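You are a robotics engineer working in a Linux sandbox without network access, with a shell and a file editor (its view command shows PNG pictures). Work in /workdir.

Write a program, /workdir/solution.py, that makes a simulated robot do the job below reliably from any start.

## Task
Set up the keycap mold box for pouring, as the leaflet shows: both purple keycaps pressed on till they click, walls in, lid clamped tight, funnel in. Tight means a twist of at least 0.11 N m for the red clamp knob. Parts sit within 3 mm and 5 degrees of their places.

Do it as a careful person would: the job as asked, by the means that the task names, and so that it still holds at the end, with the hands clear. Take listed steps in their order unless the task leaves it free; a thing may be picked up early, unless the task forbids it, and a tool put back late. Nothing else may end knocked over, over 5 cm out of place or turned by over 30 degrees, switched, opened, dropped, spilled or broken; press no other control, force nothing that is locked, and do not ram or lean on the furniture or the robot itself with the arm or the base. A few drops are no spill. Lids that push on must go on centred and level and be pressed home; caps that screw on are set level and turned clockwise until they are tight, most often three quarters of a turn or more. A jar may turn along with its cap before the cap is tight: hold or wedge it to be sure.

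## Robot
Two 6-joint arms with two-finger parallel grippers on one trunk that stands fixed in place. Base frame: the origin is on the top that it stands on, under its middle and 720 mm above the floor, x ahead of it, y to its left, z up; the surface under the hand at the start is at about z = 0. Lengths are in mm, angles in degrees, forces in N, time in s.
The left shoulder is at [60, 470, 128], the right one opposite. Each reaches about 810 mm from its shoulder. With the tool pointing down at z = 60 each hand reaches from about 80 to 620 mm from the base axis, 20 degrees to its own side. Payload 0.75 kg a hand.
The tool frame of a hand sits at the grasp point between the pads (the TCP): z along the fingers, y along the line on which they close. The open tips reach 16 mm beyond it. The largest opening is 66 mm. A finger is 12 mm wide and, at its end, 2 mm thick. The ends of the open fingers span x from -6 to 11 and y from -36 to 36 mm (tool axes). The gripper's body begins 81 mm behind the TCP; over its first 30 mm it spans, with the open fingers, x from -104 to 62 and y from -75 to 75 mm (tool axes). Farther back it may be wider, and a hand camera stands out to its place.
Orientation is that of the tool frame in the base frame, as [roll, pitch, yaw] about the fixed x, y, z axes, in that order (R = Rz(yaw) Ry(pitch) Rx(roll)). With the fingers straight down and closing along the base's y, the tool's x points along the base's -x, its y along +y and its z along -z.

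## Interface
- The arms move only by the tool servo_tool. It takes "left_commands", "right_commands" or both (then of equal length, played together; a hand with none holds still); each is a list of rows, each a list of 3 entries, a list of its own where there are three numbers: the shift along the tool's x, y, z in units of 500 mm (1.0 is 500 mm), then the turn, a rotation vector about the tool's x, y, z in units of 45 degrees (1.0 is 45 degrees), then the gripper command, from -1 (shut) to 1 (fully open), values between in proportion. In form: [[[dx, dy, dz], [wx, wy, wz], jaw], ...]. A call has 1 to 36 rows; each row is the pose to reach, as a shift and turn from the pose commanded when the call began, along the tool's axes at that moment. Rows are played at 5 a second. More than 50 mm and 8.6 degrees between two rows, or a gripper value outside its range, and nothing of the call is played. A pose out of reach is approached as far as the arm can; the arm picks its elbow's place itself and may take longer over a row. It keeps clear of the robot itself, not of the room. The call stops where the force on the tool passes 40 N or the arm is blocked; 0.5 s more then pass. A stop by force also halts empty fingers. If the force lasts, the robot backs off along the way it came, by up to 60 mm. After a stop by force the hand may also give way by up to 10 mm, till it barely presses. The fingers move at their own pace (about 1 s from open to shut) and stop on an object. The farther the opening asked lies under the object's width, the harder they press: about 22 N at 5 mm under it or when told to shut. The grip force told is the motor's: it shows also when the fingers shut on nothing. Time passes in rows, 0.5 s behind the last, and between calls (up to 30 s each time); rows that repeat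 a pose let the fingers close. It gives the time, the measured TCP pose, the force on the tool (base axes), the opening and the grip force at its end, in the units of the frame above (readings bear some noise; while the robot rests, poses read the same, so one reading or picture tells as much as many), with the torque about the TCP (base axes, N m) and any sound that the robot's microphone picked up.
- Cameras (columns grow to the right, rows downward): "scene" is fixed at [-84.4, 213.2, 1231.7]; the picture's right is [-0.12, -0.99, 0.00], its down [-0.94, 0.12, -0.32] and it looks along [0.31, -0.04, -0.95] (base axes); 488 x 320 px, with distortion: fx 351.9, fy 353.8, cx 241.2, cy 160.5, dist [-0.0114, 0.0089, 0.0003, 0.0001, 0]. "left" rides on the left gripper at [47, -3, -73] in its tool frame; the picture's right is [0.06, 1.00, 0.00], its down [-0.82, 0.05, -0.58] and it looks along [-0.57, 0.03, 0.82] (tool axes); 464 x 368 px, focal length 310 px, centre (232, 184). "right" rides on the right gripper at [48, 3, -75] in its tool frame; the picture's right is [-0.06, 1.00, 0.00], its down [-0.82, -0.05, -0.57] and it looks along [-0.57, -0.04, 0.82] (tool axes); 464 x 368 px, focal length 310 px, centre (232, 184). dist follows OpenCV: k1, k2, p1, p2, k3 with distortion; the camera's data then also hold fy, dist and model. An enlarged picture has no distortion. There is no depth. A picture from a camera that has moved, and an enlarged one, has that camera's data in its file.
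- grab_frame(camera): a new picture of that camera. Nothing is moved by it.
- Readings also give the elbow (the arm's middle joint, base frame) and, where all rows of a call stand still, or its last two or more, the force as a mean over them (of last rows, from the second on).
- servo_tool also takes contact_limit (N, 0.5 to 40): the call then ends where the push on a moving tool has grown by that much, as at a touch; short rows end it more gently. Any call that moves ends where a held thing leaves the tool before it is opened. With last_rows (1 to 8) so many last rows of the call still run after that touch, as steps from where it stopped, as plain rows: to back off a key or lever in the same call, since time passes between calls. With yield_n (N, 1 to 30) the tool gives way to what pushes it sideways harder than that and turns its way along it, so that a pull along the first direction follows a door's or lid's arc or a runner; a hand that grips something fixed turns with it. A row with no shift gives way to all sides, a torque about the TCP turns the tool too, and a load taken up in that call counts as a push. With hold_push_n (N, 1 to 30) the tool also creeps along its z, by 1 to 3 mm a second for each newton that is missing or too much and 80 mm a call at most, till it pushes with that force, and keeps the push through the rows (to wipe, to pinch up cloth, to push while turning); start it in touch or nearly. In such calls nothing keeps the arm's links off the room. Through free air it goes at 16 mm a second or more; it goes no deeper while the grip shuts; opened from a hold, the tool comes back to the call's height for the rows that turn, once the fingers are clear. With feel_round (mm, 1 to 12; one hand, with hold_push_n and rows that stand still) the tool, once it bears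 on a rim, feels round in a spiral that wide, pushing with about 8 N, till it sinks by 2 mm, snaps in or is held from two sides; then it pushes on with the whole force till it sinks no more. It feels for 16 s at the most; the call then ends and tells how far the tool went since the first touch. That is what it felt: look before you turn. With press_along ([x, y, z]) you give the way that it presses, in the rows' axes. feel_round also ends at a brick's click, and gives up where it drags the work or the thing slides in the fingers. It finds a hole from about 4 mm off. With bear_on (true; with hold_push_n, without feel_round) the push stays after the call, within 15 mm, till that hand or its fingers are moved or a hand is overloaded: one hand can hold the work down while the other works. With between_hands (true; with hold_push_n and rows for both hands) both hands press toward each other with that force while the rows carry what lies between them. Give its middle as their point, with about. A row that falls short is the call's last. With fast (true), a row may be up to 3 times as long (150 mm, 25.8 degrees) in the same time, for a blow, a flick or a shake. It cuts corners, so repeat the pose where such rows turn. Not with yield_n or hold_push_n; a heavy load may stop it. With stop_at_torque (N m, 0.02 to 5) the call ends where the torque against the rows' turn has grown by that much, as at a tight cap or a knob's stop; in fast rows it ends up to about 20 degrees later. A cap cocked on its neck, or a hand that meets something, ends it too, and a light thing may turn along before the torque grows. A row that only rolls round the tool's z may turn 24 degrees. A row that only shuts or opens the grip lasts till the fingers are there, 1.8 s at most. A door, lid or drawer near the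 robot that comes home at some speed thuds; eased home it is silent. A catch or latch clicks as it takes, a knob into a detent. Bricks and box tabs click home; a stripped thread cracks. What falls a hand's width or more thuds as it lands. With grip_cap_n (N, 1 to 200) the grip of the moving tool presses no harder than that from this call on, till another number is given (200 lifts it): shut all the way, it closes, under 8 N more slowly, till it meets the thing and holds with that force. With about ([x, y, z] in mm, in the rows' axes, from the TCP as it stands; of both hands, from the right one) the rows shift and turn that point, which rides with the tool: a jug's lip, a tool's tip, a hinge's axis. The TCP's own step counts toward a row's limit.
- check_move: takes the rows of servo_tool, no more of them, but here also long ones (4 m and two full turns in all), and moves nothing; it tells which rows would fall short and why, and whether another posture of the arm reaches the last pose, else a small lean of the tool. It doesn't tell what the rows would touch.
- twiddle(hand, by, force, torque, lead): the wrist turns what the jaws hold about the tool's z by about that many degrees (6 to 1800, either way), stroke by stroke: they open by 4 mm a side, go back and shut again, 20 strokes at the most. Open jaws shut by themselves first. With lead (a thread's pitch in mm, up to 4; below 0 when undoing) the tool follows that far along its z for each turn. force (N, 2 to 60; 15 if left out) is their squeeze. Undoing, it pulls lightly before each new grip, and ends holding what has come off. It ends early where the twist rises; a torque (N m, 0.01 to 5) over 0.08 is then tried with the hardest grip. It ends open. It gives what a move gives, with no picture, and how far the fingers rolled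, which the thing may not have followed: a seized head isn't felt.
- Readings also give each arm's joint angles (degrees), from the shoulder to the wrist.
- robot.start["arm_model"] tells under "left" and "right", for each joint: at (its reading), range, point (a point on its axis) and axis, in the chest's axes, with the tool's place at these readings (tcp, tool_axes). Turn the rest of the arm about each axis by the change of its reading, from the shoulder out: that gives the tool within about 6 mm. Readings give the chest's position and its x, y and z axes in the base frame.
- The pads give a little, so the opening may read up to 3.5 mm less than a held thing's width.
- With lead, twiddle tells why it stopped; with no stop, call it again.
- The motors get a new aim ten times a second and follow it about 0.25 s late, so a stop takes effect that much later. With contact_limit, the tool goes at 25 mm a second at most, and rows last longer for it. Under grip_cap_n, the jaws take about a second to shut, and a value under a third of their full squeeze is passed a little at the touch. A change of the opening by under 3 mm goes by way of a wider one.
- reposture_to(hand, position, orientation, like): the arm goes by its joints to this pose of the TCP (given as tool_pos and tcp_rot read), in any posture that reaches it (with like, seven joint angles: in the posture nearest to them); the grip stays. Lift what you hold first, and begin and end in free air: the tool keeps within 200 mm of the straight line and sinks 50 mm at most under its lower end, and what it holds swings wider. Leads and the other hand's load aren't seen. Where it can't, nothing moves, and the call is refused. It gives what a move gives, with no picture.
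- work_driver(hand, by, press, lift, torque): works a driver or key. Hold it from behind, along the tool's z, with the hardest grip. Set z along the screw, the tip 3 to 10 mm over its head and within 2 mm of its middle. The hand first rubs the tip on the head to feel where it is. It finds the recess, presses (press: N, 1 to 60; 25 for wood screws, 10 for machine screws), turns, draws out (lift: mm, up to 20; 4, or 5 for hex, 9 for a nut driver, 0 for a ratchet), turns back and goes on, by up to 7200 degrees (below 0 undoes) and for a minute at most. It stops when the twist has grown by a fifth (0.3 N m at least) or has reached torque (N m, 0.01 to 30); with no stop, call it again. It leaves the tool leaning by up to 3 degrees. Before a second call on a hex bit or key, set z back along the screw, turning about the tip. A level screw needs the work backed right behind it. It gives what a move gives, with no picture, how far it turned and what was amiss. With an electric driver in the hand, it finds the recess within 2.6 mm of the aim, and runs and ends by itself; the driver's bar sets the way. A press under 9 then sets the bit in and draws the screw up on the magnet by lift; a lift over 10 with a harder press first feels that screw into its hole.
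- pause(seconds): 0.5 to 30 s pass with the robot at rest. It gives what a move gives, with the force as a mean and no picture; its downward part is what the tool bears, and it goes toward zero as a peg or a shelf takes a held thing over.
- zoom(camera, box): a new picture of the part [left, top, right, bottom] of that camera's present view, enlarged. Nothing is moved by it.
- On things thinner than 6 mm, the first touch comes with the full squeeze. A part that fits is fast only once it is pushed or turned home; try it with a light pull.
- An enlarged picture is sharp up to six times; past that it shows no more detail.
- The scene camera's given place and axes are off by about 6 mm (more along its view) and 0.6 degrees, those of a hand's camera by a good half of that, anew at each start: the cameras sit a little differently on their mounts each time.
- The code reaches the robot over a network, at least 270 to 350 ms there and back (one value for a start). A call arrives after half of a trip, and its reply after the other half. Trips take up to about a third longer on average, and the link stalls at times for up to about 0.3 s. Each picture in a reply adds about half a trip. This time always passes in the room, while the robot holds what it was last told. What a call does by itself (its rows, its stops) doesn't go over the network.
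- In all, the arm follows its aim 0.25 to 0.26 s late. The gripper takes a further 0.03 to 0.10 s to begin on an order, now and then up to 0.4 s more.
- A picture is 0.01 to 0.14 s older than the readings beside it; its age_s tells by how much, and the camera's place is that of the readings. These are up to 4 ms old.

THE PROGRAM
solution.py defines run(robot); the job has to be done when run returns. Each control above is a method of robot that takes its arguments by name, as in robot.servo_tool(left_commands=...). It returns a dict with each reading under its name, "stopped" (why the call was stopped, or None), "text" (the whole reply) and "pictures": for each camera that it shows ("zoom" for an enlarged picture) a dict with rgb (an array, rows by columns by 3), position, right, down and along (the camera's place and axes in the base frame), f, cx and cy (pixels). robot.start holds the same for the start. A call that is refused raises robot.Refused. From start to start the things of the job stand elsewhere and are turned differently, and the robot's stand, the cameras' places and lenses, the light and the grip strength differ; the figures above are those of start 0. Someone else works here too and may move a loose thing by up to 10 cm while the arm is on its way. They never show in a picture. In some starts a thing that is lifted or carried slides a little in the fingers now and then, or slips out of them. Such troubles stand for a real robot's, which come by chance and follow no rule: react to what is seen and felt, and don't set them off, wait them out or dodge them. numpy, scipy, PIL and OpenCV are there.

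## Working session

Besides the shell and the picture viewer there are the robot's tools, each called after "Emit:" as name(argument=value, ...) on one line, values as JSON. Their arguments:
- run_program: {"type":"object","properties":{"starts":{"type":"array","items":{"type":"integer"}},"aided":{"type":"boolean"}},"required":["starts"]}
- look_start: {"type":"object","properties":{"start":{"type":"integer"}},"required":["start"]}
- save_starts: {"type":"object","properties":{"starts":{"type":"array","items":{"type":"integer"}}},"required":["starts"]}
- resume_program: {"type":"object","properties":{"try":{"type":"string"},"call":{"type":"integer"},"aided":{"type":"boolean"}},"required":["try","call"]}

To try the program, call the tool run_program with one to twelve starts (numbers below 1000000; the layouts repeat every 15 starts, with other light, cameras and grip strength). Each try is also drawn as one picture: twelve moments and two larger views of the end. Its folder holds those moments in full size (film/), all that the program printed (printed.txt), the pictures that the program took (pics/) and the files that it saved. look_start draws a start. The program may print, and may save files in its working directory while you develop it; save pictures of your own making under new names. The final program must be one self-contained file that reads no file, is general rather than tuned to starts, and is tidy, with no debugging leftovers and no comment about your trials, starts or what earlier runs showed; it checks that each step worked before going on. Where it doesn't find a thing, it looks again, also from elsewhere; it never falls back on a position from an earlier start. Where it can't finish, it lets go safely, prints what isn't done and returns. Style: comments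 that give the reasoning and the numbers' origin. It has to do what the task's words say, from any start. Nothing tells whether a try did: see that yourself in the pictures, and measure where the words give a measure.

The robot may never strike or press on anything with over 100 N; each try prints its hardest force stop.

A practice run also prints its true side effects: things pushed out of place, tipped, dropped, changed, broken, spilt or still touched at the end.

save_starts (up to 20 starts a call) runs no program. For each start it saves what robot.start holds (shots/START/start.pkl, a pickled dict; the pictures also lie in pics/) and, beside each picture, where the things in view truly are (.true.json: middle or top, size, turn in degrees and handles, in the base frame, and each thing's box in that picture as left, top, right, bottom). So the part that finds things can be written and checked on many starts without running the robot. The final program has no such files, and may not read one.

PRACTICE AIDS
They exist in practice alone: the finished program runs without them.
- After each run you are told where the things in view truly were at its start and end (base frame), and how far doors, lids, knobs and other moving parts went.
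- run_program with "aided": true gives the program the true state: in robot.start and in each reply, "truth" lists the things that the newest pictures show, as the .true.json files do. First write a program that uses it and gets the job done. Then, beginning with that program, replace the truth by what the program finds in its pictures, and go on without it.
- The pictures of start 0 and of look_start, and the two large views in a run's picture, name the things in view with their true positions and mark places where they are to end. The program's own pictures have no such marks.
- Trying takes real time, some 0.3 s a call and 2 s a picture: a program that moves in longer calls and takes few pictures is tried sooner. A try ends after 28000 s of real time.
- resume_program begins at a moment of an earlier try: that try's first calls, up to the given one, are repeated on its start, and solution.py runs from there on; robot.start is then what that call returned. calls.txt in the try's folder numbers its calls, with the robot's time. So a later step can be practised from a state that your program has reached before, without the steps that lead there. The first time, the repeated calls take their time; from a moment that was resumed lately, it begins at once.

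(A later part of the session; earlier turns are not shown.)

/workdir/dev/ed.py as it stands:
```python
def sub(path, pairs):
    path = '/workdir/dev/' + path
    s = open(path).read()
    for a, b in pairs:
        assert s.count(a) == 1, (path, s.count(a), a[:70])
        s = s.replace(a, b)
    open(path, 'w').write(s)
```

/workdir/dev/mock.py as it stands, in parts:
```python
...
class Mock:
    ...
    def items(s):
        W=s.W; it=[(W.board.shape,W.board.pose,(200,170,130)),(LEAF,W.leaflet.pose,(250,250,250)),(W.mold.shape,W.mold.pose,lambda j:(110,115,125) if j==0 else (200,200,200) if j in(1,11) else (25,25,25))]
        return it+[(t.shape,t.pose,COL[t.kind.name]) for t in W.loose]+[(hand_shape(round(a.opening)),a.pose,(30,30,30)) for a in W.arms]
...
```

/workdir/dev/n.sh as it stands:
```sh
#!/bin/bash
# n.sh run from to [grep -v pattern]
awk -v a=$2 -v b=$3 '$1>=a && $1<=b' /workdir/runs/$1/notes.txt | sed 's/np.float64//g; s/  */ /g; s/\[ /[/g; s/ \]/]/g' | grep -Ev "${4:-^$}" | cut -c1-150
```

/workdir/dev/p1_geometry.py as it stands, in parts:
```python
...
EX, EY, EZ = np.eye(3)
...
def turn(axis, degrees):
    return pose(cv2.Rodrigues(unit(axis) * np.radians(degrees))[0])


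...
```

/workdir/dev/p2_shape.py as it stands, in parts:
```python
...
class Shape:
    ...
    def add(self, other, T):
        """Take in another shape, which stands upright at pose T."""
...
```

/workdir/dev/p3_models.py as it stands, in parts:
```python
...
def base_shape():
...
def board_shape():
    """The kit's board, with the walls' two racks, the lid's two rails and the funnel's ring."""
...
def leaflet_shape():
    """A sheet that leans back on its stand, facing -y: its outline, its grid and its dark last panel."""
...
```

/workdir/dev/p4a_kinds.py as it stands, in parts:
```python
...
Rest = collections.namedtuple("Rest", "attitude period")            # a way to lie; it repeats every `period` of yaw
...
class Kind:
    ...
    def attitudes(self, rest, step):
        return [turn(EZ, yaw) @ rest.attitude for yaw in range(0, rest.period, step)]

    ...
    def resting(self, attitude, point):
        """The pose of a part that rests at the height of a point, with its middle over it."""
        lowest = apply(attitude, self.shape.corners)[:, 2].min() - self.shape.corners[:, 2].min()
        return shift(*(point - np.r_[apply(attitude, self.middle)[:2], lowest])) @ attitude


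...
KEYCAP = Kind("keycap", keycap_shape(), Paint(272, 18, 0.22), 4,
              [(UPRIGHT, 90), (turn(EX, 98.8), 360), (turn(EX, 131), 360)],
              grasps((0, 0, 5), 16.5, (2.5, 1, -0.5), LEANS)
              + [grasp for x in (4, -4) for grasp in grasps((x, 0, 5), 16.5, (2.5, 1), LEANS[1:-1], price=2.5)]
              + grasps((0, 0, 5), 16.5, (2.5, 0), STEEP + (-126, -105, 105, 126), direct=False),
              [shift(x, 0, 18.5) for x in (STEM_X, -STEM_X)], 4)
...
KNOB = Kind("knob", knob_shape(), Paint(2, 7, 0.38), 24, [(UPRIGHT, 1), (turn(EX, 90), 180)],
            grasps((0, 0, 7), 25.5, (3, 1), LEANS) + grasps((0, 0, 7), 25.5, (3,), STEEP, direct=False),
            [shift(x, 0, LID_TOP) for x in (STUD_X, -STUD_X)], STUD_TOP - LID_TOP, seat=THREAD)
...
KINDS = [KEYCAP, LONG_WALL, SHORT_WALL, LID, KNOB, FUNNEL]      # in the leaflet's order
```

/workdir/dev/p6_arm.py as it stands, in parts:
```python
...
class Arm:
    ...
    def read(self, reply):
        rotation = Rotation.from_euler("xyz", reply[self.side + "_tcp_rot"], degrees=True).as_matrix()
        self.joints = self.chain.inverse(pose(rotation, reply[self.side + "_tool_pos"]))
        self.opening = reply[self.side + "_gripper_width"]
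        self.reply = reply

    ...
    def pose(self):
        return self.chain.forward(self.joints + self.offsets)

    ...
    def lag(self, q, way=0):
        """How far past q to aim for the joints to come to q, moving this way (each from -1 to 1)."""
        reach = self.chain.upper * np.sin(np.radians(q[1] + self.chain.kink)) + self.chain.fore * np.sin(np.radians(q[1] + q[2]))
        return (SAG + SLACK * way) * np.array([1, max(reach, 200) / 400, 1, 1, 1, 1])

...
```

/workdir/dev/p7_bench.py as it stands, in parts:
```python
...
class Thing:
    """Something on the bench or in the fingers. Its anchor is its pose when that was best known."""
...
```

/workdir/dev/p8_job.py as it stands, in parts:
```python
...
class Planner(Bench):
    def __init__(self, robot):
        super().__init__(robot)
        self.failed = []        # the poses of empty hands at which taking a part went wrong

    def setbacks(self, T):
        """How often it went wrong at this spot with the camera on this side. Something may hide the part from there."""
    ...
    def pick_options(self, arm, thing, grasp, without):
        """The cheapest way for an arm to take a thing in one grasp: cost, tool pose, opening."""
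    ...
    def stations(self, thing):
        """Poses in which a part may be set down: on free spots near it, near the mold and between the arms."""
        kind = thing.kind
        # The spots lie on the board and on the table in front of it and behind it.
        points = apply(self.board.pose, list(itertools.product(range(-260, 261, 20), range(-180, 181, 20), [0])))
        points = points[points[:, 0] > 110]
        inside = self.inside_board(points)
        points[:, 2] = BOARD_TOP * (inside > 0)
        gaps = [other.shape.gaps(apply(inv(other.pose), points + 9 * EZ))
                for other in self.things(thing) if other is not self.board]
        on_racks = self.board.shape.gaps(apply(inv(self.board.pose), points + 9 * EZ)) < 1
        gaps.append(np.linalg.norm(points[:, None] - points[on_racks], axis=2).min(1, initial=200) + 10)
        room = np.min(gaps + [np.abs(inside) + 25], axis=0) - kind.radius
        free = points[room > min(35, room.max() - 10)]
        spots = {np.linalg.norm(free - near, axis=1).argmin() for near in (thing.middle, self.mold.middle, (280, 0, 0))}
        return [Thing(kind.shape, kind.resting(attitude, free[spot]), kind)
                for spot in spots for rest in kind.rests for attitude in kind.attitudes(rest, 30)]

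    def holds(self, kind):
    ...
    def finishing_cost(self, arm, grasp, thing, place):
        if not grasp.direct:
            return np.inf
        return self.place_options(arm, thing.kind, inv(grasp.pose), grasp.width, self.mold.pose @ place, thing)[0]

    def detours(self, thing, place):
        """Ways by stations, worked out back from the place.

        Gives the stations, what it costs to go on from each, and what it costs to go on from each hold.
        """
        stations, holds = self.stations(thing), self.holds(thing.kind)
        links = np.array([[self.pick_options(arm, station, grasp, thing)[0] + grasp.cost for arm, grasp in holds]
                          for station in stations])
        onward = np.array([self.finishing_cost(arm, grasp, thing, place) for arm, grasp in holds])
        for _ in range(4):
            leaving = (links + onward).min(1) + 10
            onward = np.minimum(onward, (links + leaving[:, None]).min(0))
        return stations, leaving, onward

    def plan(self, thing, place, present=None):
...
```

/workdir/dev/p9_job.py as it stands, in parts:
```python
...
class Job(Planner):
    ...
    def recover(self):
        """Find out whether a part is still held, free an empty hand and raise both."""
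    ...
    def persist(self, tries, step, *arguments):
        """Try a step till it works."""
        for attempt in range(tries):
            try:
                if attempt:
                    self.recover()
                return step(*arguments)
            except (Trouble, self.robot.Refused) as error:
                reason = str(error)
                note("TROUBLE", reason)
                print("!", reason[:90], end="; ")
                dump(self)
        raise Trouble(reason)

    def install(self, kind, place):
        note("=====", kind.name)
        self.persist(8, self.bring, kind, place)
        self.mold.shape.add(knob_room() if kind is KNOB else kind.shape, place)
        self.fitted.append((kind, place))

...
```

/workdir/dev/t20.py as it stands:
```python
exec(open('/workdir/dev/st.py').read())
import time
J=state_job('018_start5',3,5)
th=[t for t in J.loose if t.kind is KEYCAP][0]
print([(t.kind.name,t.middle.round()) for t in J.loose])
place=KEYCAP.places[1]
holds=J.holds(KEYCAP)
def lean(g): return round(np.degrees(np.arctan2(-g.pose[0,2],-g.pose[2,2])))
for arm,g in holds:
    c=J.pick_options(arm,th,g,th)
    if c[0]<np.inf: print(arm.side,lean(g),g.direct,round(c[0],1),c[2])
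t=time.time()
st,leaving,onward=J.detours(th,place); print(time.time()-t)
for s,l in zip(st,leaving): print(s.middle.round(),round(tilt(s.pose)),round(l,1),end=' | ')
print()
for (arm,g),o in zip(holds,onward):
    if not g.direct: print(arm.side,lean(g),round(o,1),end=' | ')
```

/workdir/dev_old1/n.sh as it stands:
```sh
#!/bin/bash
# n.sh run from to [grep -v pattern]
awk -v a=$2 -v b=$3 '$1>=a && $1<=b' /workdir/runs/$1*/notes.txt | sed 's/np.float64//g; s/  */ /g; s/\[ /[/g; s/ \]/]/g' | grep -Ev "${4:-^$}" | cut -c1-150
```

```bash
cd /workdir/dev && python3 - <<'E'
from ed import sub
sub('p8_job.py', [
("""        return [Thing(kind.shape, kind.resting(attitude, free[spot]), kind)
                for spot in spots for rest in kind.rests for attitude in kind.attitudes(rest, 30)]
""", """        # The hand tilts through only 90 degrees near the table, but a squat part that is let go aslant falls upright.
        rests = kind.rests + [Rest(turn(EX, 24), 360)] * (kind in (KEYCAP, KNOB))
        return [Thing(kind.shape, kind.resting(attitude, free[spot]), kind)
                for spot in spots for rest in rests for attitude in kind.attitudes(rest, 30)]
"""),
])
E
OMP_NUM_THREADS=1 python3 t20.py; cat mock.py | head -120
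```

```text
[('long wall', array([341., 376.,  20.])), ('long wall', array([276., 365.,  36.])), ('short wall', array([341., 285.,  20.])), ('short wall', array([287., 286.,  19.])), ('lid', array([318., -62.,  18.])), ('knob', array([399., 164.,  10.])), ('knob', array([252., 266.,  10.])), ('funnel', array([268., 156.,  25.])), ('keycap', array([238., 300.,  15.]))]
left 105 False 2.0 31.5
left 126 False 1.9 31.5
left 105 False 2.0 31.5
left 126 False 1.9 31.5
172.20689272880554
[137.  43.   7.] 0 11.6 | [137.  43.   7.] 0 11.5 | [137.  43.   7.] 0 11.4 | [137.  43.   8.] 99 34.4 | [137.  43.   8.] 99 29.1 | [137.  43.   8.] 99 28.8 | [137.  43.   8.] 99 28.8 | [137.  43.   8.] 99 43.4 | [137.  43.   8.] 99 46.4 | [137.  43.   8.] 99 45.2 | [137.  43.   8.] 99 45.4 | [137.  43.   8.] 99 46.0 | [137.  43.   8.] 99 46.2 | [137.  43.   8.] 99 46.0 | [137.  43.   8.] 99 45.5 | [137.  43.   7.] 131 45.8 | [137.  43.   7.] 131 45.9 | [137.  43.   7.] 131 45.7 | [137.  43.   7.] 131 45.6 | [137.  43.   7.] 131 55.5 | [137.  43.   7.] 131 45.4 | [137.  43.   7.] 131 45.4 | [137.  43.   7.] 131 45.5 | [137.  43.   7.] 131 56.5 | [137.  43.   7.] 131 46.9 | [137.  43.   7.] 131 46.7 | [137.  43.   7.] 131 47.7 | [137.  43.  10.] 24 12.3 | [137.  43.  10.] 24 12.2 | [137.  43.  10.] 24 11.4 | [137.  43.  10.] 24 11.4 | [137.  43.  10.] 24 16.0 | [137.  43.  10.] 24 12.2 | [137.  43.  10.] 24 13.0 | [137.  43.  10.] 24 13.6 | [137.  43.  10.] 24 15.5 | [137.  43.  10.] 24 14.2 | [137.  43.  10.] 24 13.5 | [137.  43.  10.] 24 15.5 | [237.   2.  14.] 0 11.4 | [237.   2.  14.] 0 11.3 | [237.   2.  14.] 0 11.3 | [237.   2.  15.] 99 30.3 | [237.   2.  15.] 99 29.0 | [237.   2.  15.] 99 28.8 | [237.   2.  15.] 99 30.5 | [237.   2.  15.] 99 28.6 | [237.   2.  15.] 99 32.5 | [237.   2.  15.]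 99 33.2 | [237.   2.  15.] 99 33.7 | [237.   2.  15.] 99 31.6 | [237.   2.  15.] 99 28.8 | [237.   2.  15.] 99 29.0 | [237.   2.  15.] 99 31.4 | [237.   2.  14.] 131 45.8 | [237.   2.  14.] 131 45.9 | [237.   2.  14.] 131 45.7 | [237.   2.  14.] 131 45.8 | [237.   2.  14.] 131 45.5 | [237.   2.  14.] 131 45.4 | [237.   2.  14.] 131 45.4 | [237.   2.  14.] 131 45.6 | [237.   2.  14.] 131 45.8 | [237.   2.  14.] 131 45.7 | [237.   2.  14.] 131 45.9 | [237.   2.  14.] 131 45.8 | [237.   2.  17.] 24 12.5 | [237.   2.  17.] 24 12.5 | [237.   2.  17.] 24 12.2 | [237.   2.  17.] 24 11.4 | [237.   2.  17.] 24 11.4 | [237.   2.  17.] 24 11.3 | [237.   2.  17.] 24 11.8 | [237.   2.  17.] 24 11.5 | [237.   2.  17.] 24 11.4 | [237.   2.  17.] 24 11.3 | [237.   2.  17.] 24 11.3 | [237.   2.  17.] 24 12.6 | [219. 323.  14.] 0 11.4 | [219. 323.  14.] 0 11.4 | [219. 323.  14.] 0 11.3 | [219. 323.  15.] 99 42.9 | [219. 323.  15.] 99 46.2 | [219. 323.  15.] 99 46.0 | [219. 323.  15.] 99 45.9 | [219. 323.  15.] 99 45.9 | [219. 323.  15.] 99 45.9 | [219. 323.  15.] 99 33.0 | [219. 323.  15.] 99 46.4 | [219. 323.  15.] 99 46.2 | [219. 323.  15.] 99 46.1 | [219. 323.  15.] 99 46.1 | [219. 323.  15.] 99 46.1 | [219. 323.  14.] 131 46.4 | [219. 323.  14.] 131 46.1 | [219. 323.  14.] 131 46.0 | [219. 323.  14.] 131 45.9 | [219. 323.  14.] 131 45.9 | [219. 323.  14.] 131 45.8 | [219. 323.  14.] 131 45.9 | [219. 323.  14.] 131 46.6 | [219. 323.  14.] 131 46.4 | [219. 323.  14.] 131 46.4 | [219. 323.  14.] 131 46.3 | [219. 323.  14.] 131 46.3 | [219. 323.  17.] 24 11.7 | [219. 323.  17.] 24 11.6 | [219. 323.  17.] 24 13.3 | [219. 323.  17.] 24 12.2 | [219. 323.  17.] 24 12.1 | [219. 323.  17.] 24 14.5 | [219. 323.  17.] 24 12.1 | [219. 323.  17.] 24 13.9 | [219. 323.  17.] 24 13.7 | [219. 323.  17.]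 24 13.6 | [219. 323.  17.] 24 11.5 | [219. 323.  17.] 24 11.4 | 
left -84 32.3 | left -66 15.0 | left -48 14.9 | left 48 14.9 | left 66 23.6 | left 84 32.5 | left -126 32.2 | left -105 32.2 | left 105 32.5 | left 126 32.7 | left -84 33.8 | left -66 17.3 | left -48 16.4 | left 48 16.4 | left 66 16.5 | left 84 34.0 | left -126 33.7 | left -105 33.7 | left 105 34.0 | left 126 34.2 | right -84 32.4 | right -66 15.2 | right -48 14.7 | right 48 14.9 | right 66 32.6 | right 84 32.4 | right -126 32.2 | right -105 32.0 | right 105 32.3 | right 126 32.6 | right -84 33.9 | right -66 16.7 | right -48 16.2 | right 48 16.4 | right 66 34.1 | right 84 33.9 | right -126 33.7 | right -105 33.5 | right 105 33.8 | right 126 34.1 | """Offline smoke test: python3 mock.py LAYOUT [drop=kindname:rest]. Crude kinematics and pictures, no physics."""
import sys,os
exec(open('/workdir/dev/lib.py').read())
COL={'keycap':(110,60,160),'long wall':(40,160,130),'short wall':(235,110,25),'lid':(240,240,240),'knob':(190,40,40),'funnel':(220,170,30)}
def render(cam,f,cx,cy,w,h,items):
    P=Picture(dict(rgb=np.zeros((h,w,3),np.uint8),f=f,cx=cx,cy=cy),cam)
    rays=P.ray(np.dstack(np.meshgrid(np.arange(w),np.arange(h)))).astype(np.float32)
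    depth=np.full((h,w),1e9,np.float32); im=np.full((h,w,3),190,np.float32); L=unit([.45,.25,.85])
    for shape,T,col in items:
        eye=apply(inv(T),P.eye)
        for j,(pl,hull) in enumerate(zip(shape.solids,shape.hulls)):
            px=P.project(apply(T,hull)); lo=np.clip(px.min(0)-1,0,(w,h)).astype(int); hi=np.clip(px.max(0)+2,0,(w,h)).astype(int)
            if (hi<=lo).any(): continue
            c=np.s_[lo[1]:hi[1],lo[0]:hi[0]]; rate=rays[c]@(pl[:,:3]@T[:3,:3].T).T.astype(np.float32); room=(pl[:,3]+(.2 if shape is LID.shape else .9 if len(pl)==6 and j==0 and len(shape.solids)>15 else 0)-pl[:,:3]@eye).astype(np.float32)
            t=room/np.where(abs(rate)<1e-9,1e-9,rate); en=np.where(rate<0,t,-1e9); k=en.argmax(2); en=en.max(2); m=(en>0)&(en<np.where(rate>=0,t,1e9).min(2))&(en<depth[c])
            depth[c][m]=en[m]; im[c][m]=np.array(col(j) if callable(col) else col)*(0.65+0.35*(pl[:,:3]@T[:3,:3].T@L)[k[m]])[:,None]
        for pl,rr in [(shape.outline(eye)[0],0)]:
            if shape is LEAF or shape in (LID.shape,KNOB.shape,FUNNEL.shape):
                q=apply(T,pl); px=np.round(P.project(q)).astype(int); ok=np.all((px>=0)&(px<(w,h)),1); px,q=px[ok],q[ok]
                ok=np.linalg.norm(q-P.eye,axis=1)<depth[px[:,1],px[:,0]]+3
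                for p in px[ok]: im[max(p[1]-1,0):p[1]+1,max(p[0]-1,0):p[0]+1]*=0.75
    return dict(rgb=np.clip(im,0,255).astype(np.uint8),f=f,cx=cx,cy=cy,position=cam[:3,3],right=cam[:3,0],down=cam[:3,1],along=cam[:3,2])
class Mock:
    class Refused(Exception): pass
    def __init__(s,k,drop=None):
        global LEAF
        s.W=W=truth_job(k); LEAF=W.leaflet.shape; s.start=dict(W.robot.start); s.A={a.side:a for a in W.arms}; s.drop=drop; s.turned=0; s.n=0
        for a in W.arms: a.find_mount(Picture(s.start['pictures'][a.side])); a.cmd=a.chain.forward(a.aim); a.held=None; a.opening=66.
        s.S=s.start['pictures']['scene']
    def items(s):
        W=s.W; it=[(W.board.shape,W.board.pose,(200,170,130)),(LEAF,W.leaflet.pose,(250,250,250)),(W.mold.shape,W.mold.pose,lambda j:(110,115,125) if j==0 else (200,200,200) if j in(1,11) else (25,25,25))]
        return it+[(t.shape,t.pose,COL[t.kind.name]) for t in W.loose]+[(hand_shape(round(a.opening)),a.pose,(30,30,30)) for a in W.arms]
    def shot(s,camera,box=None):
        d=s.start['pictures'][camera]; h,w=d['rgb'].shape[:2]; f,cx,cy=d['f'],d['cx'],d['cy']
        if box is not None: z=w/(box[2]-box[0]); f,cx,cy=f*z,(cx-box[0])*z,(cy-box[1])*z
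        a=s.A.get(camera); out=render(given_camera(d) if a is None else a.pose@a.mount,f,cx,cy,w,h,s.items())
        if a: G=a.pose@a.given_mount; out.update(position=G[:3,3],right=G[:3,0],down=G[:3,1],along=G[:3,2])
        return out
    def grab_frame(s,camera): return dict(pictures={camera:s.shot(camera)})
    def zoom(s,camera,box): return dict(pictures={'zoom':s.shot(camera,box)})
    def servo_tool(s,left_commands=None,right_commands=None,**o):
        a=s.A['left' if left_commands else 'right']; rows=left_commands or right_commands; assert 1<=len(rows)<=36; C0=a.cmd; prev=np.eye(4); text=''; stop=None; W=s.W
        for d,w,j in rows:
            D=pose(Rotation.from_rotvec(np.radians(np.array(w)*45)).as_matrix(),np.array(d)*500); dd,da=apart(D,prev); pure=dd<1e-6 and abs(w[0])+abs(w[1])<1e-9
            assert dd<=50 and da<=(24 if pure else 8.6) and -1<=j<=1,(dd,da); prev=D; a.cmd=C0@D; q=a.chain.inverse(a.cmd); q5=a.joints[5]
            a.joints=np.clip(a.joints,q-a.lag(q,1),q-a.lag(q,-1)); want=33*(j+1)
            if a.held:
                t,H,wd=a.held; t.pose=a.pose@H; rel=apply(inv(W.mold.pose),t.middle); low=W.height(t)
                for pl in t.kind.places:
                    if norm((rel-apply(pl,t.kind.middle))[:2])<4:
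                        low=(rel-apply(pl,t.kind.middle))[2]-max(t.kind.seat-getattr(t,'turned',0)/360,0)
                        if t.kind is KEYCAP and low<-3 and not hasattr(t,'c'): t.c=1; text='snap'
                        if t.kind is KNOB and pure and want<wd:
                            t.turned=getattr(t,'turned',0)+q5-a.joints[5]
                            if t.turned>2160: a.joints[5]+=t.turned-2160; t.turned=2160; stop='torque' if o else None
                a.force=3+2*max(a.pose[2,3]-low-a.chain.forward(q-a.lag(q))[2,3]-1,0)*(low<0)
                if low<0: a.joints=a.chain.inverse(shift(z=-low)@a.pose); t.pose=a.pose@H
                if getattr(t,'turned',0)>0: t.pose=W.mold.pose@min(t.kind.places,key=lambda pl:norm(pl[:3,3]-rel))@shift(z=max(THREAD-t.turned/360,0))
                if want>wd: a.held=None
                elif s.drop and s.drop[0] in t.kind.name and t.middle[2]>100:
                    spot=W.stations(t)[0].middle; t.pose=t.kind.resting(turn(EZ,40)@t.kind.rests[int(s.drop[1])].attitude,np.r_[spot[:2],7*(W.inside_board(spot)>0)]); s.drop=None; a.held=None; stop='the held thing left the tool'
            elif want<a.opening:
                for t in sorted(W.loose,key=lambda t:-t.kind.radius):
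                    c=apply(inv(a.pose),t.corners); wd=np.ptp(c[:,1])+1
                    if norm(t.middle-apply(a.pose,(3,0,13)))<min(t.kind.radius,25) and abs(c[:,1].mean())<5 and want<wd<a.opening+2: a.held=t,shift(y=-(c[:,1].max()+c[:,1].min())/2)@inv(a.pose)@t.pose,wd
            a.opening=a.held[2]-1.3 if a.held else want
            if stop: a.cmd=a.chain.forward(a.joints+a.lag(a.joints)); break
        r=dict(stopped=stop,text=text,heard=text or None)
        for b in W.arms: r.update({b.side+'_tool_pos':b.pose[:3,3],b.side+'_tcp_rot':Rotation.from_matrix(b.pose[:3,:3]).as_euler('xyz',degrees=True),b.side+'_gripper_width':b.opening,b.side+'_grip_force':30,b.side+'_wrist_force':[0,0,getattr(b,'force',0) if b.held else 0],b.side+'_torque':[0,0,.3*bool(b.held and getattr(b.held[0],'turned',0)>=2160)]})
        return r
M=Mock(int(sys.argv[1]),sys.argv[2].split(':') if len(sys.argv)>2 else None)
d=f'/tmp/mock{sys.argv[1]}'; os.system(f'rm -rf {d}; mkdir {d}'); os.chdir(d)
import runpy; t0=time.time(); runpy.run_path('/workdir/solution.py')['run'](M); print('\ntime',round(time.time()-t0))
for t in M.W.loose: print(t.kind.name,apply(inv(M.W.mold.pose),t.middle).round(1),end=' ')
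```

```bash
cd /workdir/dev && python3 - <<'E'
from ed import sub
sub('p8_job.py', [
("""        self.failed = []        # the poses of empty hands at which taking a part went wrong
""", """        self.failed = []        # the poses of empty hands at which taking a part went wrong
        self.ways = None        # the detours of the part in work; they take minutes to find
"""),
("""        stations, holds = self.stations(thing), self.holds(thing.kind)
        links = np.array([[self.pick_options(arm, station, grasp, thing)[0] + grasp.cost for arm, grasp in holds]
                          for station in stations])
        onward = np.array([self.finishing_cost(arm, grasp, thing, place) for arm, grasp in holds])
        for _ in range(4):
            leaving = (links + onward).min(1) + 10
            onward = np.minimum(onward, (links + leaving[:, None]).min(0))
        return stations, leaving, onward
""", """        if self.ways is None:
            stations, holds = self.stations(thing), self.holds(thing.kind)
            links = np.array([[self.pick_options(arm, station, grasp, thing)[0] + grasp.cost for arm, grasp in holds]
                              for station in stations])
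            onward = np.array([self.finishing_cost(arm, grasp, thing, place) for arm, grasp in holds])
            for _ in range(4):
                leaving = (links + onward).min(1) + 10
                onward = np.minimum(onward, (links + leaving[:, None]).min(0))
            self.ways = stations, leaving, onward
        return self.ways
"""),
])
sub('p9_job.py', [
("""        for attempt in range(tries):
            try:
""", """        for attempt in range(tries):
            self.ways = None
            try:
"""),
])
E
cat > mkres.py <<'E'
"""python3 mkres.py RUN STATE LAYOUT NSTEPS -> res.py (rec.py + resumed work)"""
import sys,pickle,zlib,base64,numpy as np
run,n,lay,steps=sys.argv[1:5]
S=pickle.load(open(f'/workdir/shots/{lay}/start.pkl','rb')); S=dict(S); S.pop('truth',None)
S['pictures']={k:dict(v,rgb=np.zeros_like(v['rgb'])) for k,v in S['pictures'].items()}
d=pickle.load(open(f'/workdir/runs/{run}/state{n}.pkl','rb'))
blob=base64.b64encode(zlib.compress(pickle.dumps((S,d)))).decode()
open('res.py','w').write(open('rec.py').read()+f'''
import zlib,base64
def work(robot):
    S,d=pickle.loads(zlib.decompress(base64.b64decode({blob!r})))
    now=robot.start; robot.start=S; J=Job(robot); K={{k.name:k for k in KINDS}}
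    for a,s in zip(J.arms,d['arms']):
        a.offsets,a.mount=s['offsets'],s['mount']; a.read(now); a.aim=a.joints+a.lag(a.joints); a.goal=a.pose
        if a.opening<60: a.jaw=0; J.lost=a.pose[:3,3]
    J.leaflet=Thing(leaflet_shape(),d['leaflet']); J.board=Thing(board_shape(),d['board']); J.mold=Thing(base_shape(),d['mold'])
    J.loose=[Thing(K[n].shape,T,K[n],s) for n,T,s in d['loose']]
    for n,p in d['fitted']: J.mold.shape.add(K[n].shape,p); J.fitted.append((K[n],p))
    todo=[(k,p) for k in KINDS for p in k.places][len(J.fitted):][:{steps}]
    J.recover()
    try:
        for k,p in todo: J.install(k,p)
        print('resumed part done')
    except Trouble as t: print('Stopped',t)
''')
E
python3 mkres.py 018_start1 1 1 1 && ./build.sh res.py && cat build.sh
```

```text
#!/bin/bash
# build.sh extra... : library modules + extras -> solution.py
cd /workdir/dev
python3 - "$@" <<'P'
import sys,glob
parts=[open(f).read().strip('\n') for f in sorted(glob.glob('p[0-9]*.py'))+sys.argv[1:]]
open('/workdir/solution.py','w').write('\n\n\n'.join(parts)+'\n')
P
python3 -m pyflakes /workdir/solution.py 2>/dev/null | head; python3 -c "import ast;ast.parse(open('/workdir/solution.py').read())"
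```

Emit:
resume_program(try="018_start1", call=103, aided=true)

```text
start 1: the program ran to its end; ended at 401 s after 42 calls; force stops 0; side effects: none; picture: runs/019_start1/film.png
truly, at the start (base frame, mm): mold box base middle [243.0, 150.0, 40.0], turned 82.0 degrees; long mold wall middle [332.0, 374.0, 24.0], turned -90.0 degrees; short mold wall middle [332.0, 282.0, 24.0], turned -90.0 degrees; long mold wall middle [277.0, 374.0, 24.0], turned -90.0 degrees; short mold wall middle [277.0, 282.0, 24.0], turned -90.0 degrees; white mold lid middle [312.0, -58.0, 18.0], turned -90.0 degrees; yellow pouring funnel middle [359.0, 99.0, 28.0], turned -73.0 degrees; purple master keycap middle [360.0, 344.0, 15.0], turned 130.0 degrees; red clamp knob middle [176.0, 26.0, 14.0], turned -153.0 degrees; purple master keycap middle [433.0, 190.0, 8.0], turned -163.0 degrees; red clamp knob middle [340.0, 217.0, 14.0], turned -128.0 degrees; folded purple t-shirt middle [321.0, -331.0, 31.0], turned -89.0 degrees; folded purple t-shirt middle [314.0, -326.0, 10.0], turned -91.0 degrees; teal t-shirt middle [556.0, -339.0, 28.0]; leaflet middle [523.0, 465.0, 133.0], turned -89.0 degrees; orange t-shirt middle [308.0, 619.0, 28.0]
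truly, at the end (base frame, mm): mold box base middle [243.0, 150.0, 40.0], turned 82.0 degrees; long mold wall middle [332.0, 374.0, 24.0], turned -90.0 degrees; short mold wall middle [332.0, 282.0, 24.0], turned -90.0 degrees; long mold wall middle [277.0, 374.0, 24.0], turned -90.0 degrees; short mold wall middle [277.0, 282.0, 24.0], turned -90.0 degrees; white mold lid middle [312.0, -58.0, 18.0], turned -90.0 degrees; yellow pouring funnel middle [359.0, 99.0, 28.0], turned -73.0 degrees; purple master keycap middle [241.0, 135.0, 33.0], turned 171.0 degrees; red clamp knob middle [176.0, 26.0, 14.0], turned -153.0 degrees; purple master keycap middle [245.0, 165.0, 33.0], turned -99.0 degrees; red clamp knob middle [340.0, 217.0, 14.0], turned -128.0 degrees; mold box kit board middle [272.0, 144.0, 11.0], turned -90.0 degrees; leaflet middle [523.0, 465.0, 133.0], turned -89.0 degrees; folded purple t-shirt middle [321.0, -331.0, 31.0], turned -89.0 degrees; folded purple t-shirt middle [314.0, -326.0, 10.0], turned -91.0 degrees
resumed part done
```

```bash
cd /workdir && dev/n.sh 019_start1 0 200 "level|leaning"; cd dev; python3 mkres.py 018_start5 2 5 1 && ./build.sh res.py
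```

```text
1 ===== keycap
11 v000 where lost
13 v001 keycap [(0.83)]
13 free 0.89 317 [-0.02 0. 0.59 -0.45 0.53 -0.37] tilt 5.74 z 22.54
17 free 0.9 353 [0.32 0.2 4.46 -1.01 1.9 -0.61] tilt 2.2 z 26.93
17 v002 close 0.90
17 pick keycap left 2.5 score 0.9 lean 13.99 tilt 2.2 height 19.47 [0.95 0.47 4.25 -1.01 1.9 -0.61]
17 TRUE [241.0, 136.0, 35.0] 144.0 2 est-true [-1.19 1.83 -0.7]
23 at [0.46 0.57 -0.05 0.09 -0.12 0.01]
24 grip 16.3 32.9 [0.36 0.57 0.25 0.15 -0.04 -0.01]
27 in hand 0.76 279 [0.28 0.12 -0.1 0.07 -0.1 0.23] opening 16.3
27 slid? 0.77 280 [0.33 0.11 -0.28 0.15 -0.49 0.31]
27 v003 held 0.76
27 TRUE rel [-15.27 0.88 89.] yaw 62.0 tilt 2 base [243.0, 150.0, 40.0] 82.0 0 est rel [-15.01 -0.28 89.47]
29 in hand 0.77 284 [0.13 0.02 0.11 0.05 0.05 0.18] opening 16.3
29 slid? 0.81 265 [-0.31 0.02 1.51 0.14 2.73 0.59]
29 v004 held 0.77
29 TRUE rel [-15.27 0.88 93.] yaw 89.0 tilt 1 base [243.0, 150.0, 40.0] 82.0 0 est rel [-15.18 -0.7 93.44]
29 located 0.83 861 [0.61 1.05 0.03 0.22 -0. 0.11] free 0.83 
29 v005 located 0.83
35 in hand 0.93 284 [0.2 0.02 0.09 0.09 -0.04 0.3] opening 16.3
35 v006 held 0.93
35 TRUE rel [-14.14 0.03 32.] yaw 90.0 tilt 1 base [243.0, 150.0, 40.0] 82.0 0 est rel [-14.08 0.25 32.27]
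35 located 0.81 919 [-0.13 0.46 0.09 0.14 -0.02 -0.01] free 0.8 
35 v007 located 0.81
35 lined up [0.67 6.34]
36 HEARD snap
36 down -3 0.0 True [0.76 0.44] [-1.6, 3.9, 15.5]
36 TRUE rel [-15.13 -0.11 26.] yaw 89.0 tilt 1 base [243.0, 150.0, 40.0] 82.0 0 est rel [-15.49 0.48 26.32]
42 located 0.78 1428 [-0.01 -0.27 -0.65 -0.19 0.23 0.1] free 0.82 
42 v008 located 0.78
42 in place 0.93 345 [-0.21 0.25 -0.52 0.22 0.06 -0.36]
42 v009 after
```

```bash
cd /workdir/dev && ./build.sh rec.py
```

```text
(no output)
```

Emit:
run_program(starts=[1,5,14,0], aided=true)

```text
start 1: the program ran to its end; ended at 1120 s after 367 calls; force stops 0; side effects: none; picture: runs/020_start1/film.png
truly, at the start (base frame, mm): mold box base middle [243.0, 150.0, 40.0], turned 82.0 degrees; long mold wall middle [332.0, 374.0, 24.0], turned -90.0 degrees; short mold wall middle [332.0, 282.0, 24.0], turned -90.0 degrees; long mold wall middle [277.0, 374.0, 24.0], turned -90.0 degrees; short mold wall middle [277.0, 282.0, 24.0], turned -90.0 degrees; white mold lid middle [312.0, -58.0, 18.0], turned -90.0 degrees; yellow pouring funnel middle [359.0, 99.0, 28.0], turned -73.0 degrees; purple master keycap middle [360.0, 344.0, 15.0], turned 130.0 degrees; red clamp knob middle [176.0, 26.0, 14.0], turned -153.0 degrees; purple master keycap middle [433.0, 190.0, 8.0], turned -163.0 degrees; red clamp knob middle [340.0, 217.0, 14.0], turned -128.0 degrees; folded purple t-shirt middle [321.0, -331.0, 31.0], turned -89.0 degrees; folded purple t-shirt middle [314.0, -326.0, 10.0], turned -91.0 degrees; teal t-shirt middle [556.0, -339.0, 28.0]; leaflet middle [523.0, 465.0, 133.0], turned -89.0 degrees; orange t-shirt middle [308.0, 619.0, 28.0]
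truly, at the end (base frame, mm): mold box base middle [-17.0, 679.0, 35.0], turned 158.0 degrees; long mold wall middle [332.0, 378.0, 24.0], turned -90.0 degrees; short mold wall middle [332.0, 282.0, 24.0], turned -90.0 degrees; long mold wall middle [-10.0, 729.0, 3.0], turned 151.0 degrees; short mold wall middle [277.0, 282.0, 24.0], turned -90.0 degrees; white mold lid middle [312.0, -58.0, 18.0], turned -90.0 degrees; yellow pouring funnel middle [359.0, 99.0, 28.0], turned -73.0 degrees; red clamp knob middle [176.0, 26.0, 14.0], turned -153.0 degrees; red clamp knob middle [340.0, 217.0, 14.0], turned -128.0 degrees; orange t-shirt middle [308.0, 619.0, 28.0]; folded purple t-shirt middle [321.0, -331.0, 31.0], turned -89.0 degrees; leaflet middle [523.0, 465.0, 133.0], turned -89.0 degrees; folded purple t-shirt middle [314.0, -326.0, 10.0], turned -91.0 degrees
! the mold is not to be seen; ! the mold is not to be seen; ! the mold is not to be seen; ! the mold is not to be seen; ! the mold is not to be seen; ! the mold is not to be seen; ! the mold is not to be seen; ! the mold is not to be seen; Stopped, as the mold is not to be seen. Not done: long wall in place, short wall in place, short wall in place, lid in place, knob in place, knob in place, knobs tight, funnel in place

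start 5: the program ran to its end; ended at 1316 s after 574 calls; force stops 0; side effects: none; picture: runs/020_start5/film.png
truly, at the start (base frame, mm): mold box base middle [142.0, 171.0, 37.0], turned -98.0 degrees; long mold wall middle [335.0, 370.0, 24.0], turned -90.0 degrees; short mold wall middle [335.0, 278.0, 24.0], turned -90.0 degrees; long mold wall middle [280.0, 370.0, 24.0], turned -90.0 degrees; short mold wall middle [280.0, 278.0, 24.0], turned -90.0 degrees; white mold lid middle [315.0, -62.0, 18.0], turned -90.0 degrees; yellow pouring funnel middle [263.0, 152.0, 28.0], turned -152.0 degrees; purple master keycap middle [178.0, 450.0, 11.0], turned 83.0 degrees; red clamp knob middle [248.0, 262.0, 14.0], turned -68.0 degrees; purple master keycap middle [183.0, 504.0, 8.0], turned 135.0 degrees; red clamp knob middle [396.0, 162.0, 9.0], turned 47.0 degrees; folded purple t-shirt middle [321.0, -331.0, 31.0], turned -89.0 degrees; folded purple t-shirt middle [314.0, -326.0, 10.0], turned -91.0 degrees; teal t-shirt middle [556.0, -339.0, 28.0]; mold box kit board middle [275.0, 140.0, 11.0], turned -90.0 degrees; leaflet middle [540.0, 496.0, 133.0], turned -87.0 degrees
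truly, at the end (base frame, mm): mold box base middle [142.0, 171.0, 37.0], turned -98.0 degrees; long mold wall middle [118.0, 174.0, 33.0], turned -98.0 degrees; white mold lid middle [139.0, 171.0, 55.0], turned -98.0 degrees; yellow pouring funnel middle [263.0, 152.0, 28.0], turned -152.0 degrees; red clamp knob middle [148.0, 238.0, 71.0], turned -48.0 degrees; red clamp knob middle [133.0, -7.0, 12.0], turned -59.0 degrees; orange t-shirt middle [307.0, 618.0, 28.0]; leaflet middle [540.0, 496.0, 133.0], turned -87.0 degrees
! the keycap doesn't lie as it seemed; ! the left arm was stopped on its way (stopped in row 3 (left hand): the held thing left the; ! the knob doesn't get into its place; ! the knob doesn't lie as it seemed; ! the knob isn't where it was; ! the knob doesn't lie as it seemed; ! the knob isn't where it was; ! the knob doesn't lie as it seemed; ! the knob isn't where it was; ! the knob doesn't lie as it seemed; Stopped, as the knob doesn't lie as it seemed. Not done: knob in place, knobs tight, funnel in place

start 14: the program ran to its end; ended at 1705 s after 811 calls; force stops 0; side effects: none; picture: runs/020_start14/film.png
truly, at the start (base frame, mm): mold box base middle [230.0, 199.0, 40.0], turned -90.0 degrees; long mold wall middle [289.0, 429.0, 24.0], turned -90.0 degrees; short mold wall middle [290.0, 337.0, 24.0], turned -90.0 degrees; long mold wall middle [234.0, 429.0, 24.0], turned -90.0 degrees; short mold wall middle [235.0, 337.0, 24.0], turned -90.0 degrees; white mold lid middle [271.0, -4.0, 18.0], turned -90.0 degrees; yellow pouring funnel middle [131.0, 210.0, 28.0], turned 74.0 degrees; purple master keycap middle [417.0, 223.0, 8.0], turned 178.0 degrees; red clamp knob middle [67.0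, 104.0, 7.0], turned -48.0 degrees; purple master keycap middle [201.0, 504.0, 12.0], turned 19.0 degrees; red clamp knob middle [340.0, -25.0, 14.0], turned -13.0 degrees; teal t-shirt middle [506.0, -289.0, 28.0]; folded purple t-shirt middle [271.0, -281.0, 31.0], turned -89.0 degrees; folded purple t-shirt middle [264.0, -276.0, 10.0], turned -91.0 degrees; leaflet middle [477.0, 592.0, 133.0], turned -88.0 degrees; mold box kit board middle [230.0, 199.0, 11.0], turned -90.0 degrees
truly, at the end (base frame, mm): mold box base middle [221.0, 198.0, 40.0], turned -94.0 degrees; long mold wall middle [197.0, 199.0, 38.0], turned -94.0 degrees; white mold lid middle [220.0, 197.0, 58.0], turned -94.0 degrees; yellow pouring funnel middle [221.0, 196.0, 70.0], turned 73.0 degrees; red clamp knob middle [217.0, 130.0, 68.0], turned -116.0 degrees; purple master keycap middle [220.0, 183.0, 33.0], turned -94.0 degrees; red clamp knob middle [226.0, 266.0, 67.0], turned -125.0 degrees; orange t-shirt middle [258.0, 669.0, 28.0]; leaflet middle [477.0, 592.0, 133.0], turned -88.0 degrees
! the left arm was stopped on its way (stopped in row 9 (left hand): the held thing left the; The mold box is ready for pouring.

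start 0: the program ran to its end; ended at 1623 s after 783 calls; force stops 0; side effects: none; picture: runs/020_start0/film.png
truly, at the start (base frame, mm): mold box base middle [189.0, 39.0, 40.0], turned 103.0 degrees; long mold wall middle [328.0, 364.0, 24.0], turned -90.0 degrees; short mold wall middle [328.0, 272.0, 24.0], turned -90.0 degrees; long mold wall middle [273.0, 364.0, 24.0], turned -90.0 degrees; short mold wall middle [273.0, 272.0, 24.0], turned -90.0 degrees; white mold lid middle [309.0, -69.0, 18.0], turned -90.0 degrees; yellow pouring funnel middle [233.0, -150.0, 28.0], turned -22.0 degrees; purple master keycap middle [399.0, 240.0, 8.0], turned -17.0 degrees; red clamp knob middle [357.0, 109.0, 14.0], turned -110.0 degrees; purple master keycap middle [348.0, 203.0, 15.0], turned -97.0 degrees; red clamp knob middle [150.0, 225.0, 11.0], turned 136.0 degrees; folded purple t-shirt middle [321.0, -331.0, 31.0], turned -89.0 degrees; folded purple t-shirt middle [314.0, -326.0, 10.0], turned -91.0 degrees; teal t-shirt middle [556.0, -339.0, 28.0]; mold box kit board middle [268.0, 134.0, 11.0], turned -90.0 degrees; leaflet middle [534.0, 548.0, 133.0], turned -85.0 degrees
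truly, at the end (base frame, mm): mold box base middle [186.0, 44.0, 40.0], turned 98.0 degrees; long mold wall middle [162.0, 40.0, 38.0], turned -82.0 degrees; white mold lid middle [186.0, 45.0, 58.0], turned -82.0 degrees; yellow pouring funnel middle [234.0, -152.0, 28.0], turned -22.0 degrees; purple master keycap middle [188.0, 29.0, 33.0], turned -82.0 degrees; red clamp knob middle [176.0, 111.0, 69.0], turned 130.0 degrees; red clamp knob middle [195.0, -23.0, 68.0], turned 118.0 degrees; orange t-shirt middle [308.0, 619.0, 28.0]; leaflet middle [534.0, 548.0, 133.0], turned -85.0 degrees; folded purple t-shirt middle [321.0, -331.0, 31.0], turned -89.0 degrees; folded purple t-shirt middle [314.0, -326.0, 10.0], turned -91.0 degrees
! the left arm was stopped on its way (stopped in row 1 (left hand): the held thing left the; ! the fingers didn't close on the knob as they should; ! the fingers didn't close on the knob as they should; ! the fingers didn't close on the knob as they should; ! the left arm didn't get where it was sent; ! the fingers didn't close on the knob as they should; ! the fingers didn't close on the knob as they should; ! the fingers didn't close on the knob as they should; Stopped, as the fingers didn't close on the knob as they should. Not done: knobs tight, funnel in place
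```

```bash
cd /workdir; grep -E "TROUBLE|STOP|HEARD|=====|grip " runs/020_start{1,5,14,0}/notes.txt | grep -v "torque grew" | sed 's/runs.020_//; s/.notes.txt//; s/np.float64//g' | cut -c1-130 | head -120
```

```text
start1:45 ===== keycap
start1:59   grip 16.0 33.0 [ 0.1   0.08  0.21 -0.05  0.29 -0.25]
start1:71 HEARD snap
start1:77 ===== keycap
start1:90   grip 15.6 33.6 [-0.78  0.52  0.29 -0.07  0.05 -0.23]
start1:102 HEARD snap
start1:108 ===== long wall
start1:122   grip 4.0 33.6 [-0.28 -1.01  0.15 -0.3   0.16 -0.17]
start1:163 ===== long wall
start1:177   grip 3.9 33.4 [-0.27  0.77  0.29  0.06 -0.03 -0.13]
start1:221 TROUBLE the mold is not to be seen
start1:239 TROUBLE the mold is not to be seen
start1:257 TROUBLE the mold is not to be seen
start1:275 TROUBLE the mold is not to be seen
start1:293 TROUBLE the mold is not to be seen
start1:311 TROUBLE the mold is not to be seen
start1:329 TROUBLE the mold is not to be seen
start1:347 TROUBLE the mold is not to be seen
start5:48 ===== keycap
start5:54 TROUBLE the keycap doesn't lie as it seemed
start5:70   grip 15.8 32.9 [-0.03  0.67  0.24 -0.16 -0.02  0.23]
start5:82 HEARD snap
start5:88 ===== keycap
start5:102   grip 15.1 33.7 [-0.84 -0.55 -0.44  0.16  0.39  0.36]
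start5:110   grip 15.9 33.3 [-0.53 -0.07 -1.92  0.17  0.08  0.12]
start5:147 HEARD snap
start5:153 ===== long wall
start5:167   grip 3.7 33.2 [ 0.07  2.28 -0.17  0.2   0.1   0.52]
start5:207 ===== long wall
start5:221   grip 3.7 33.3 [ 0.03  0.87 -0.05 -0.01 -0.1   0.23]
start5:249 ===== short wall
start5:262   grip 3.6 33.0 [ 0.61 -1.17 -0.4   0.09  0.03  0.05]
start5:290 ===== short wall
start5:304   grip 3.8 33.1 [ 0.32 -0.84  1.26  0.12  0.01  0.14]
start5:333 ===== lid
start5:346   grip 55.1 32.6 [-0.28  0.11  0.22  0.04 -0.1  -0.04]
start5:366 STOP stopped in row 3 (left hand): the held thing left the tool; the commanded pose is now the measured one
start5:366 TROUBLE the left arm was stopped on its way (stopped in row 3 (left hand): the held thing left the tool; the commanded 
start5:372 ===== knob
start5:385   grip 24.4 33.3 [ 0.92 -0.25  0.5   0.18 -0.02 -0.22]
start5:412 ===== knob
start5:425   grip 24.6 32.6 [2.03 1.07 2.02 0.02 0.01 0.49]
start5:450 TROUBLE the knob doesn't get into its place
start5:475 TROUBLE the knob doesn't lie as it seemed
start5:486 TROUBLE the knob isn't where it was
start5:511 TROUBLE the knob doesn't lie as it seemed
start5:515 TROUBLE the knob isn't where it was
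start5:541 TROUBLE the knob doesn't lie as it seemed
start5:545 TROUBLE the knob isn't where it was
start5:571 TROUBLE the knob doesn't lie as it seemed
start14:48 ===== keycap
start14:61   grip 15.8 26.9 [-1.12  1.08  0.52  0.19  0.04  0.08]
start14:73 HEARD snap
start14:79 ===== keycap
start14:93   grip 15.9 27.1 [ 0.23 -0.16 -0.5   0.04  0.04  0.11]
start14:97 STOP stopped in row 9 (left hand): the held thing left the tool; the commanded pose is now the measured one
start14:97 TROUBLE the left arm was stopped on its way (stopped in row 9 (left hand): the held thing left the tool; the commanded 
start14:128   grip 17.1 26.9 [-1.14 -0.56  0.47 -0.03  0.17  0.08]
start14:163   grip 16.5 26.8 [-0.45 -0.43 -0.59 -0.1   0.87 -0.18]
start14:196   grip 15.7 27.3 [ 0.05 -0.54  1.44  0.04 -0.02 -0.02]
start14:208 HEARD snap
start14:214 ===== long wall
start14:231   grip 4.1 27.2 [-0.64 -0.29  0.36 -0.07  0.16 -0.24]
start14:259 ===== long wall
start14:273   grip 3.8 26.9 [-0.26 -0.22 -0.58  0.25 -0.09 -0.09]
start14:307 ===== short wall
start14:321   grip 4.2 27.2 [-0.4   0.57 -0.4   0.24  0.3  -0.39]
start14:355 ===== short wall
start14:368   grip 3.7 26.8 [ 0.76  0.53  0.34  0.08 -0.05 -0.12]
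start14:402 ===== lid
start14:415   grip 55.1 27.5 [-0.63  0.61 -2.41  0.27  0.26 -0.09]
start14:439 ===== knob
start14:452   grip 24.9 27.5 [-0.64 -1.04  0.54 -0.08 -0.08 -0.07]
start14:475 ===== knob
start14:503   grip 24.6 26.8 [-0.65 -0.26 -0.26 -0.1   0.03  0.24]
start14:768 ===== funnel
start14:781   grip 40.7 26.9 [ 0.28  0.92 -0.3   0.19  0.16 -0.33]
start0:45 ===== keycap
start0:58   grip 16.3 22.0 [ 0.16 -1.01 -0.23 -0.1   0.19 -0.09]
start0:72 HEARD snap
start0:78 ===== keycap
start0:91   grip 15.9 21.7 [ 0.05 -0.35  0.36  0.04 -0.01 -0.06]
start0:104 HEARD snap
start0:110 ===== long wall
start0:124   grip 4.1 21.7 [-0.25  0.38 -0.14  0.34 -0.01  0.25]
start0:152 ===== long wall
start0:166   grip 4.2 22.2 [-0.08  0.37 -0.97  0.04  0.16 -0.01]
start0:206 ===== short wall
start0:220   grip 3.8 21.6 [-0.48  0.55  0.06  0.15  0.03 -0.11]
start0:260 ===== short wall
start0:274   grip 4.2 22.2 [ 0.03  0.89  0.01  0.06 -0.1   0.27]
start0:430   grip 4.2 22.5 [ 0.68 -0.29 -0.01 -0.14 -0.03 -0.24]
start0:458 ===== lid
start0:472   grip 55.3 21.8 [-0.01 -1.16  0.03 -0.41  0.1   0.09]
start0:506 ===== knob
start0:520   grip 24.8 22.4 [-0.19  0.44  1.19 -0.02 -0.14 -0.07]
start0:542 ===== knob
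start0:556   grip 25.3 21.7 [-0.65  0.36 -0.09  0.22  0.34 -0.36]
start0:560 STOP stopped in row 1 (left hand): the held thing left the tool; the commanded pose is now the measured one
start0:560 TROUBLE the left arm was stopped on its way (stopped in row 1 (left hand): the held thing left the tool; the commanded 
start0:587   grip 0.0 14.3 [-5.11 -5.67 11.28  0.13  0.25 -0.42]
start0:587 TROUBLE the fingers didn't close on the knob as they should
start0:603   grip 0.0 13.5 [-0.94 -8.41 14.86 -0.09 -0.36  0.43]
start0:603 TROUBLE the fingers didn't close on the knob as they should
start0:619   grip 0.0 14.7 [-6.49 -8.61 20.06  0.43  0.33 -0.85]
start0:619 TROUBLE the fingers didn't close on the knob as they should
start0:635   grip 23.9 22.4 [ 0.34 -0.11  0.18  0.23 -0.13  0.09]
start0:639 TROUBLE the left arm didn't get where it was sent
start0:752 TROUBLE the fingers didn't close on the knob as they should
start0:765 TROUBLE the fingers didn't close on the knob as they should
start0:778 TROUBLE the fingers didn't close on the knob as they should
```

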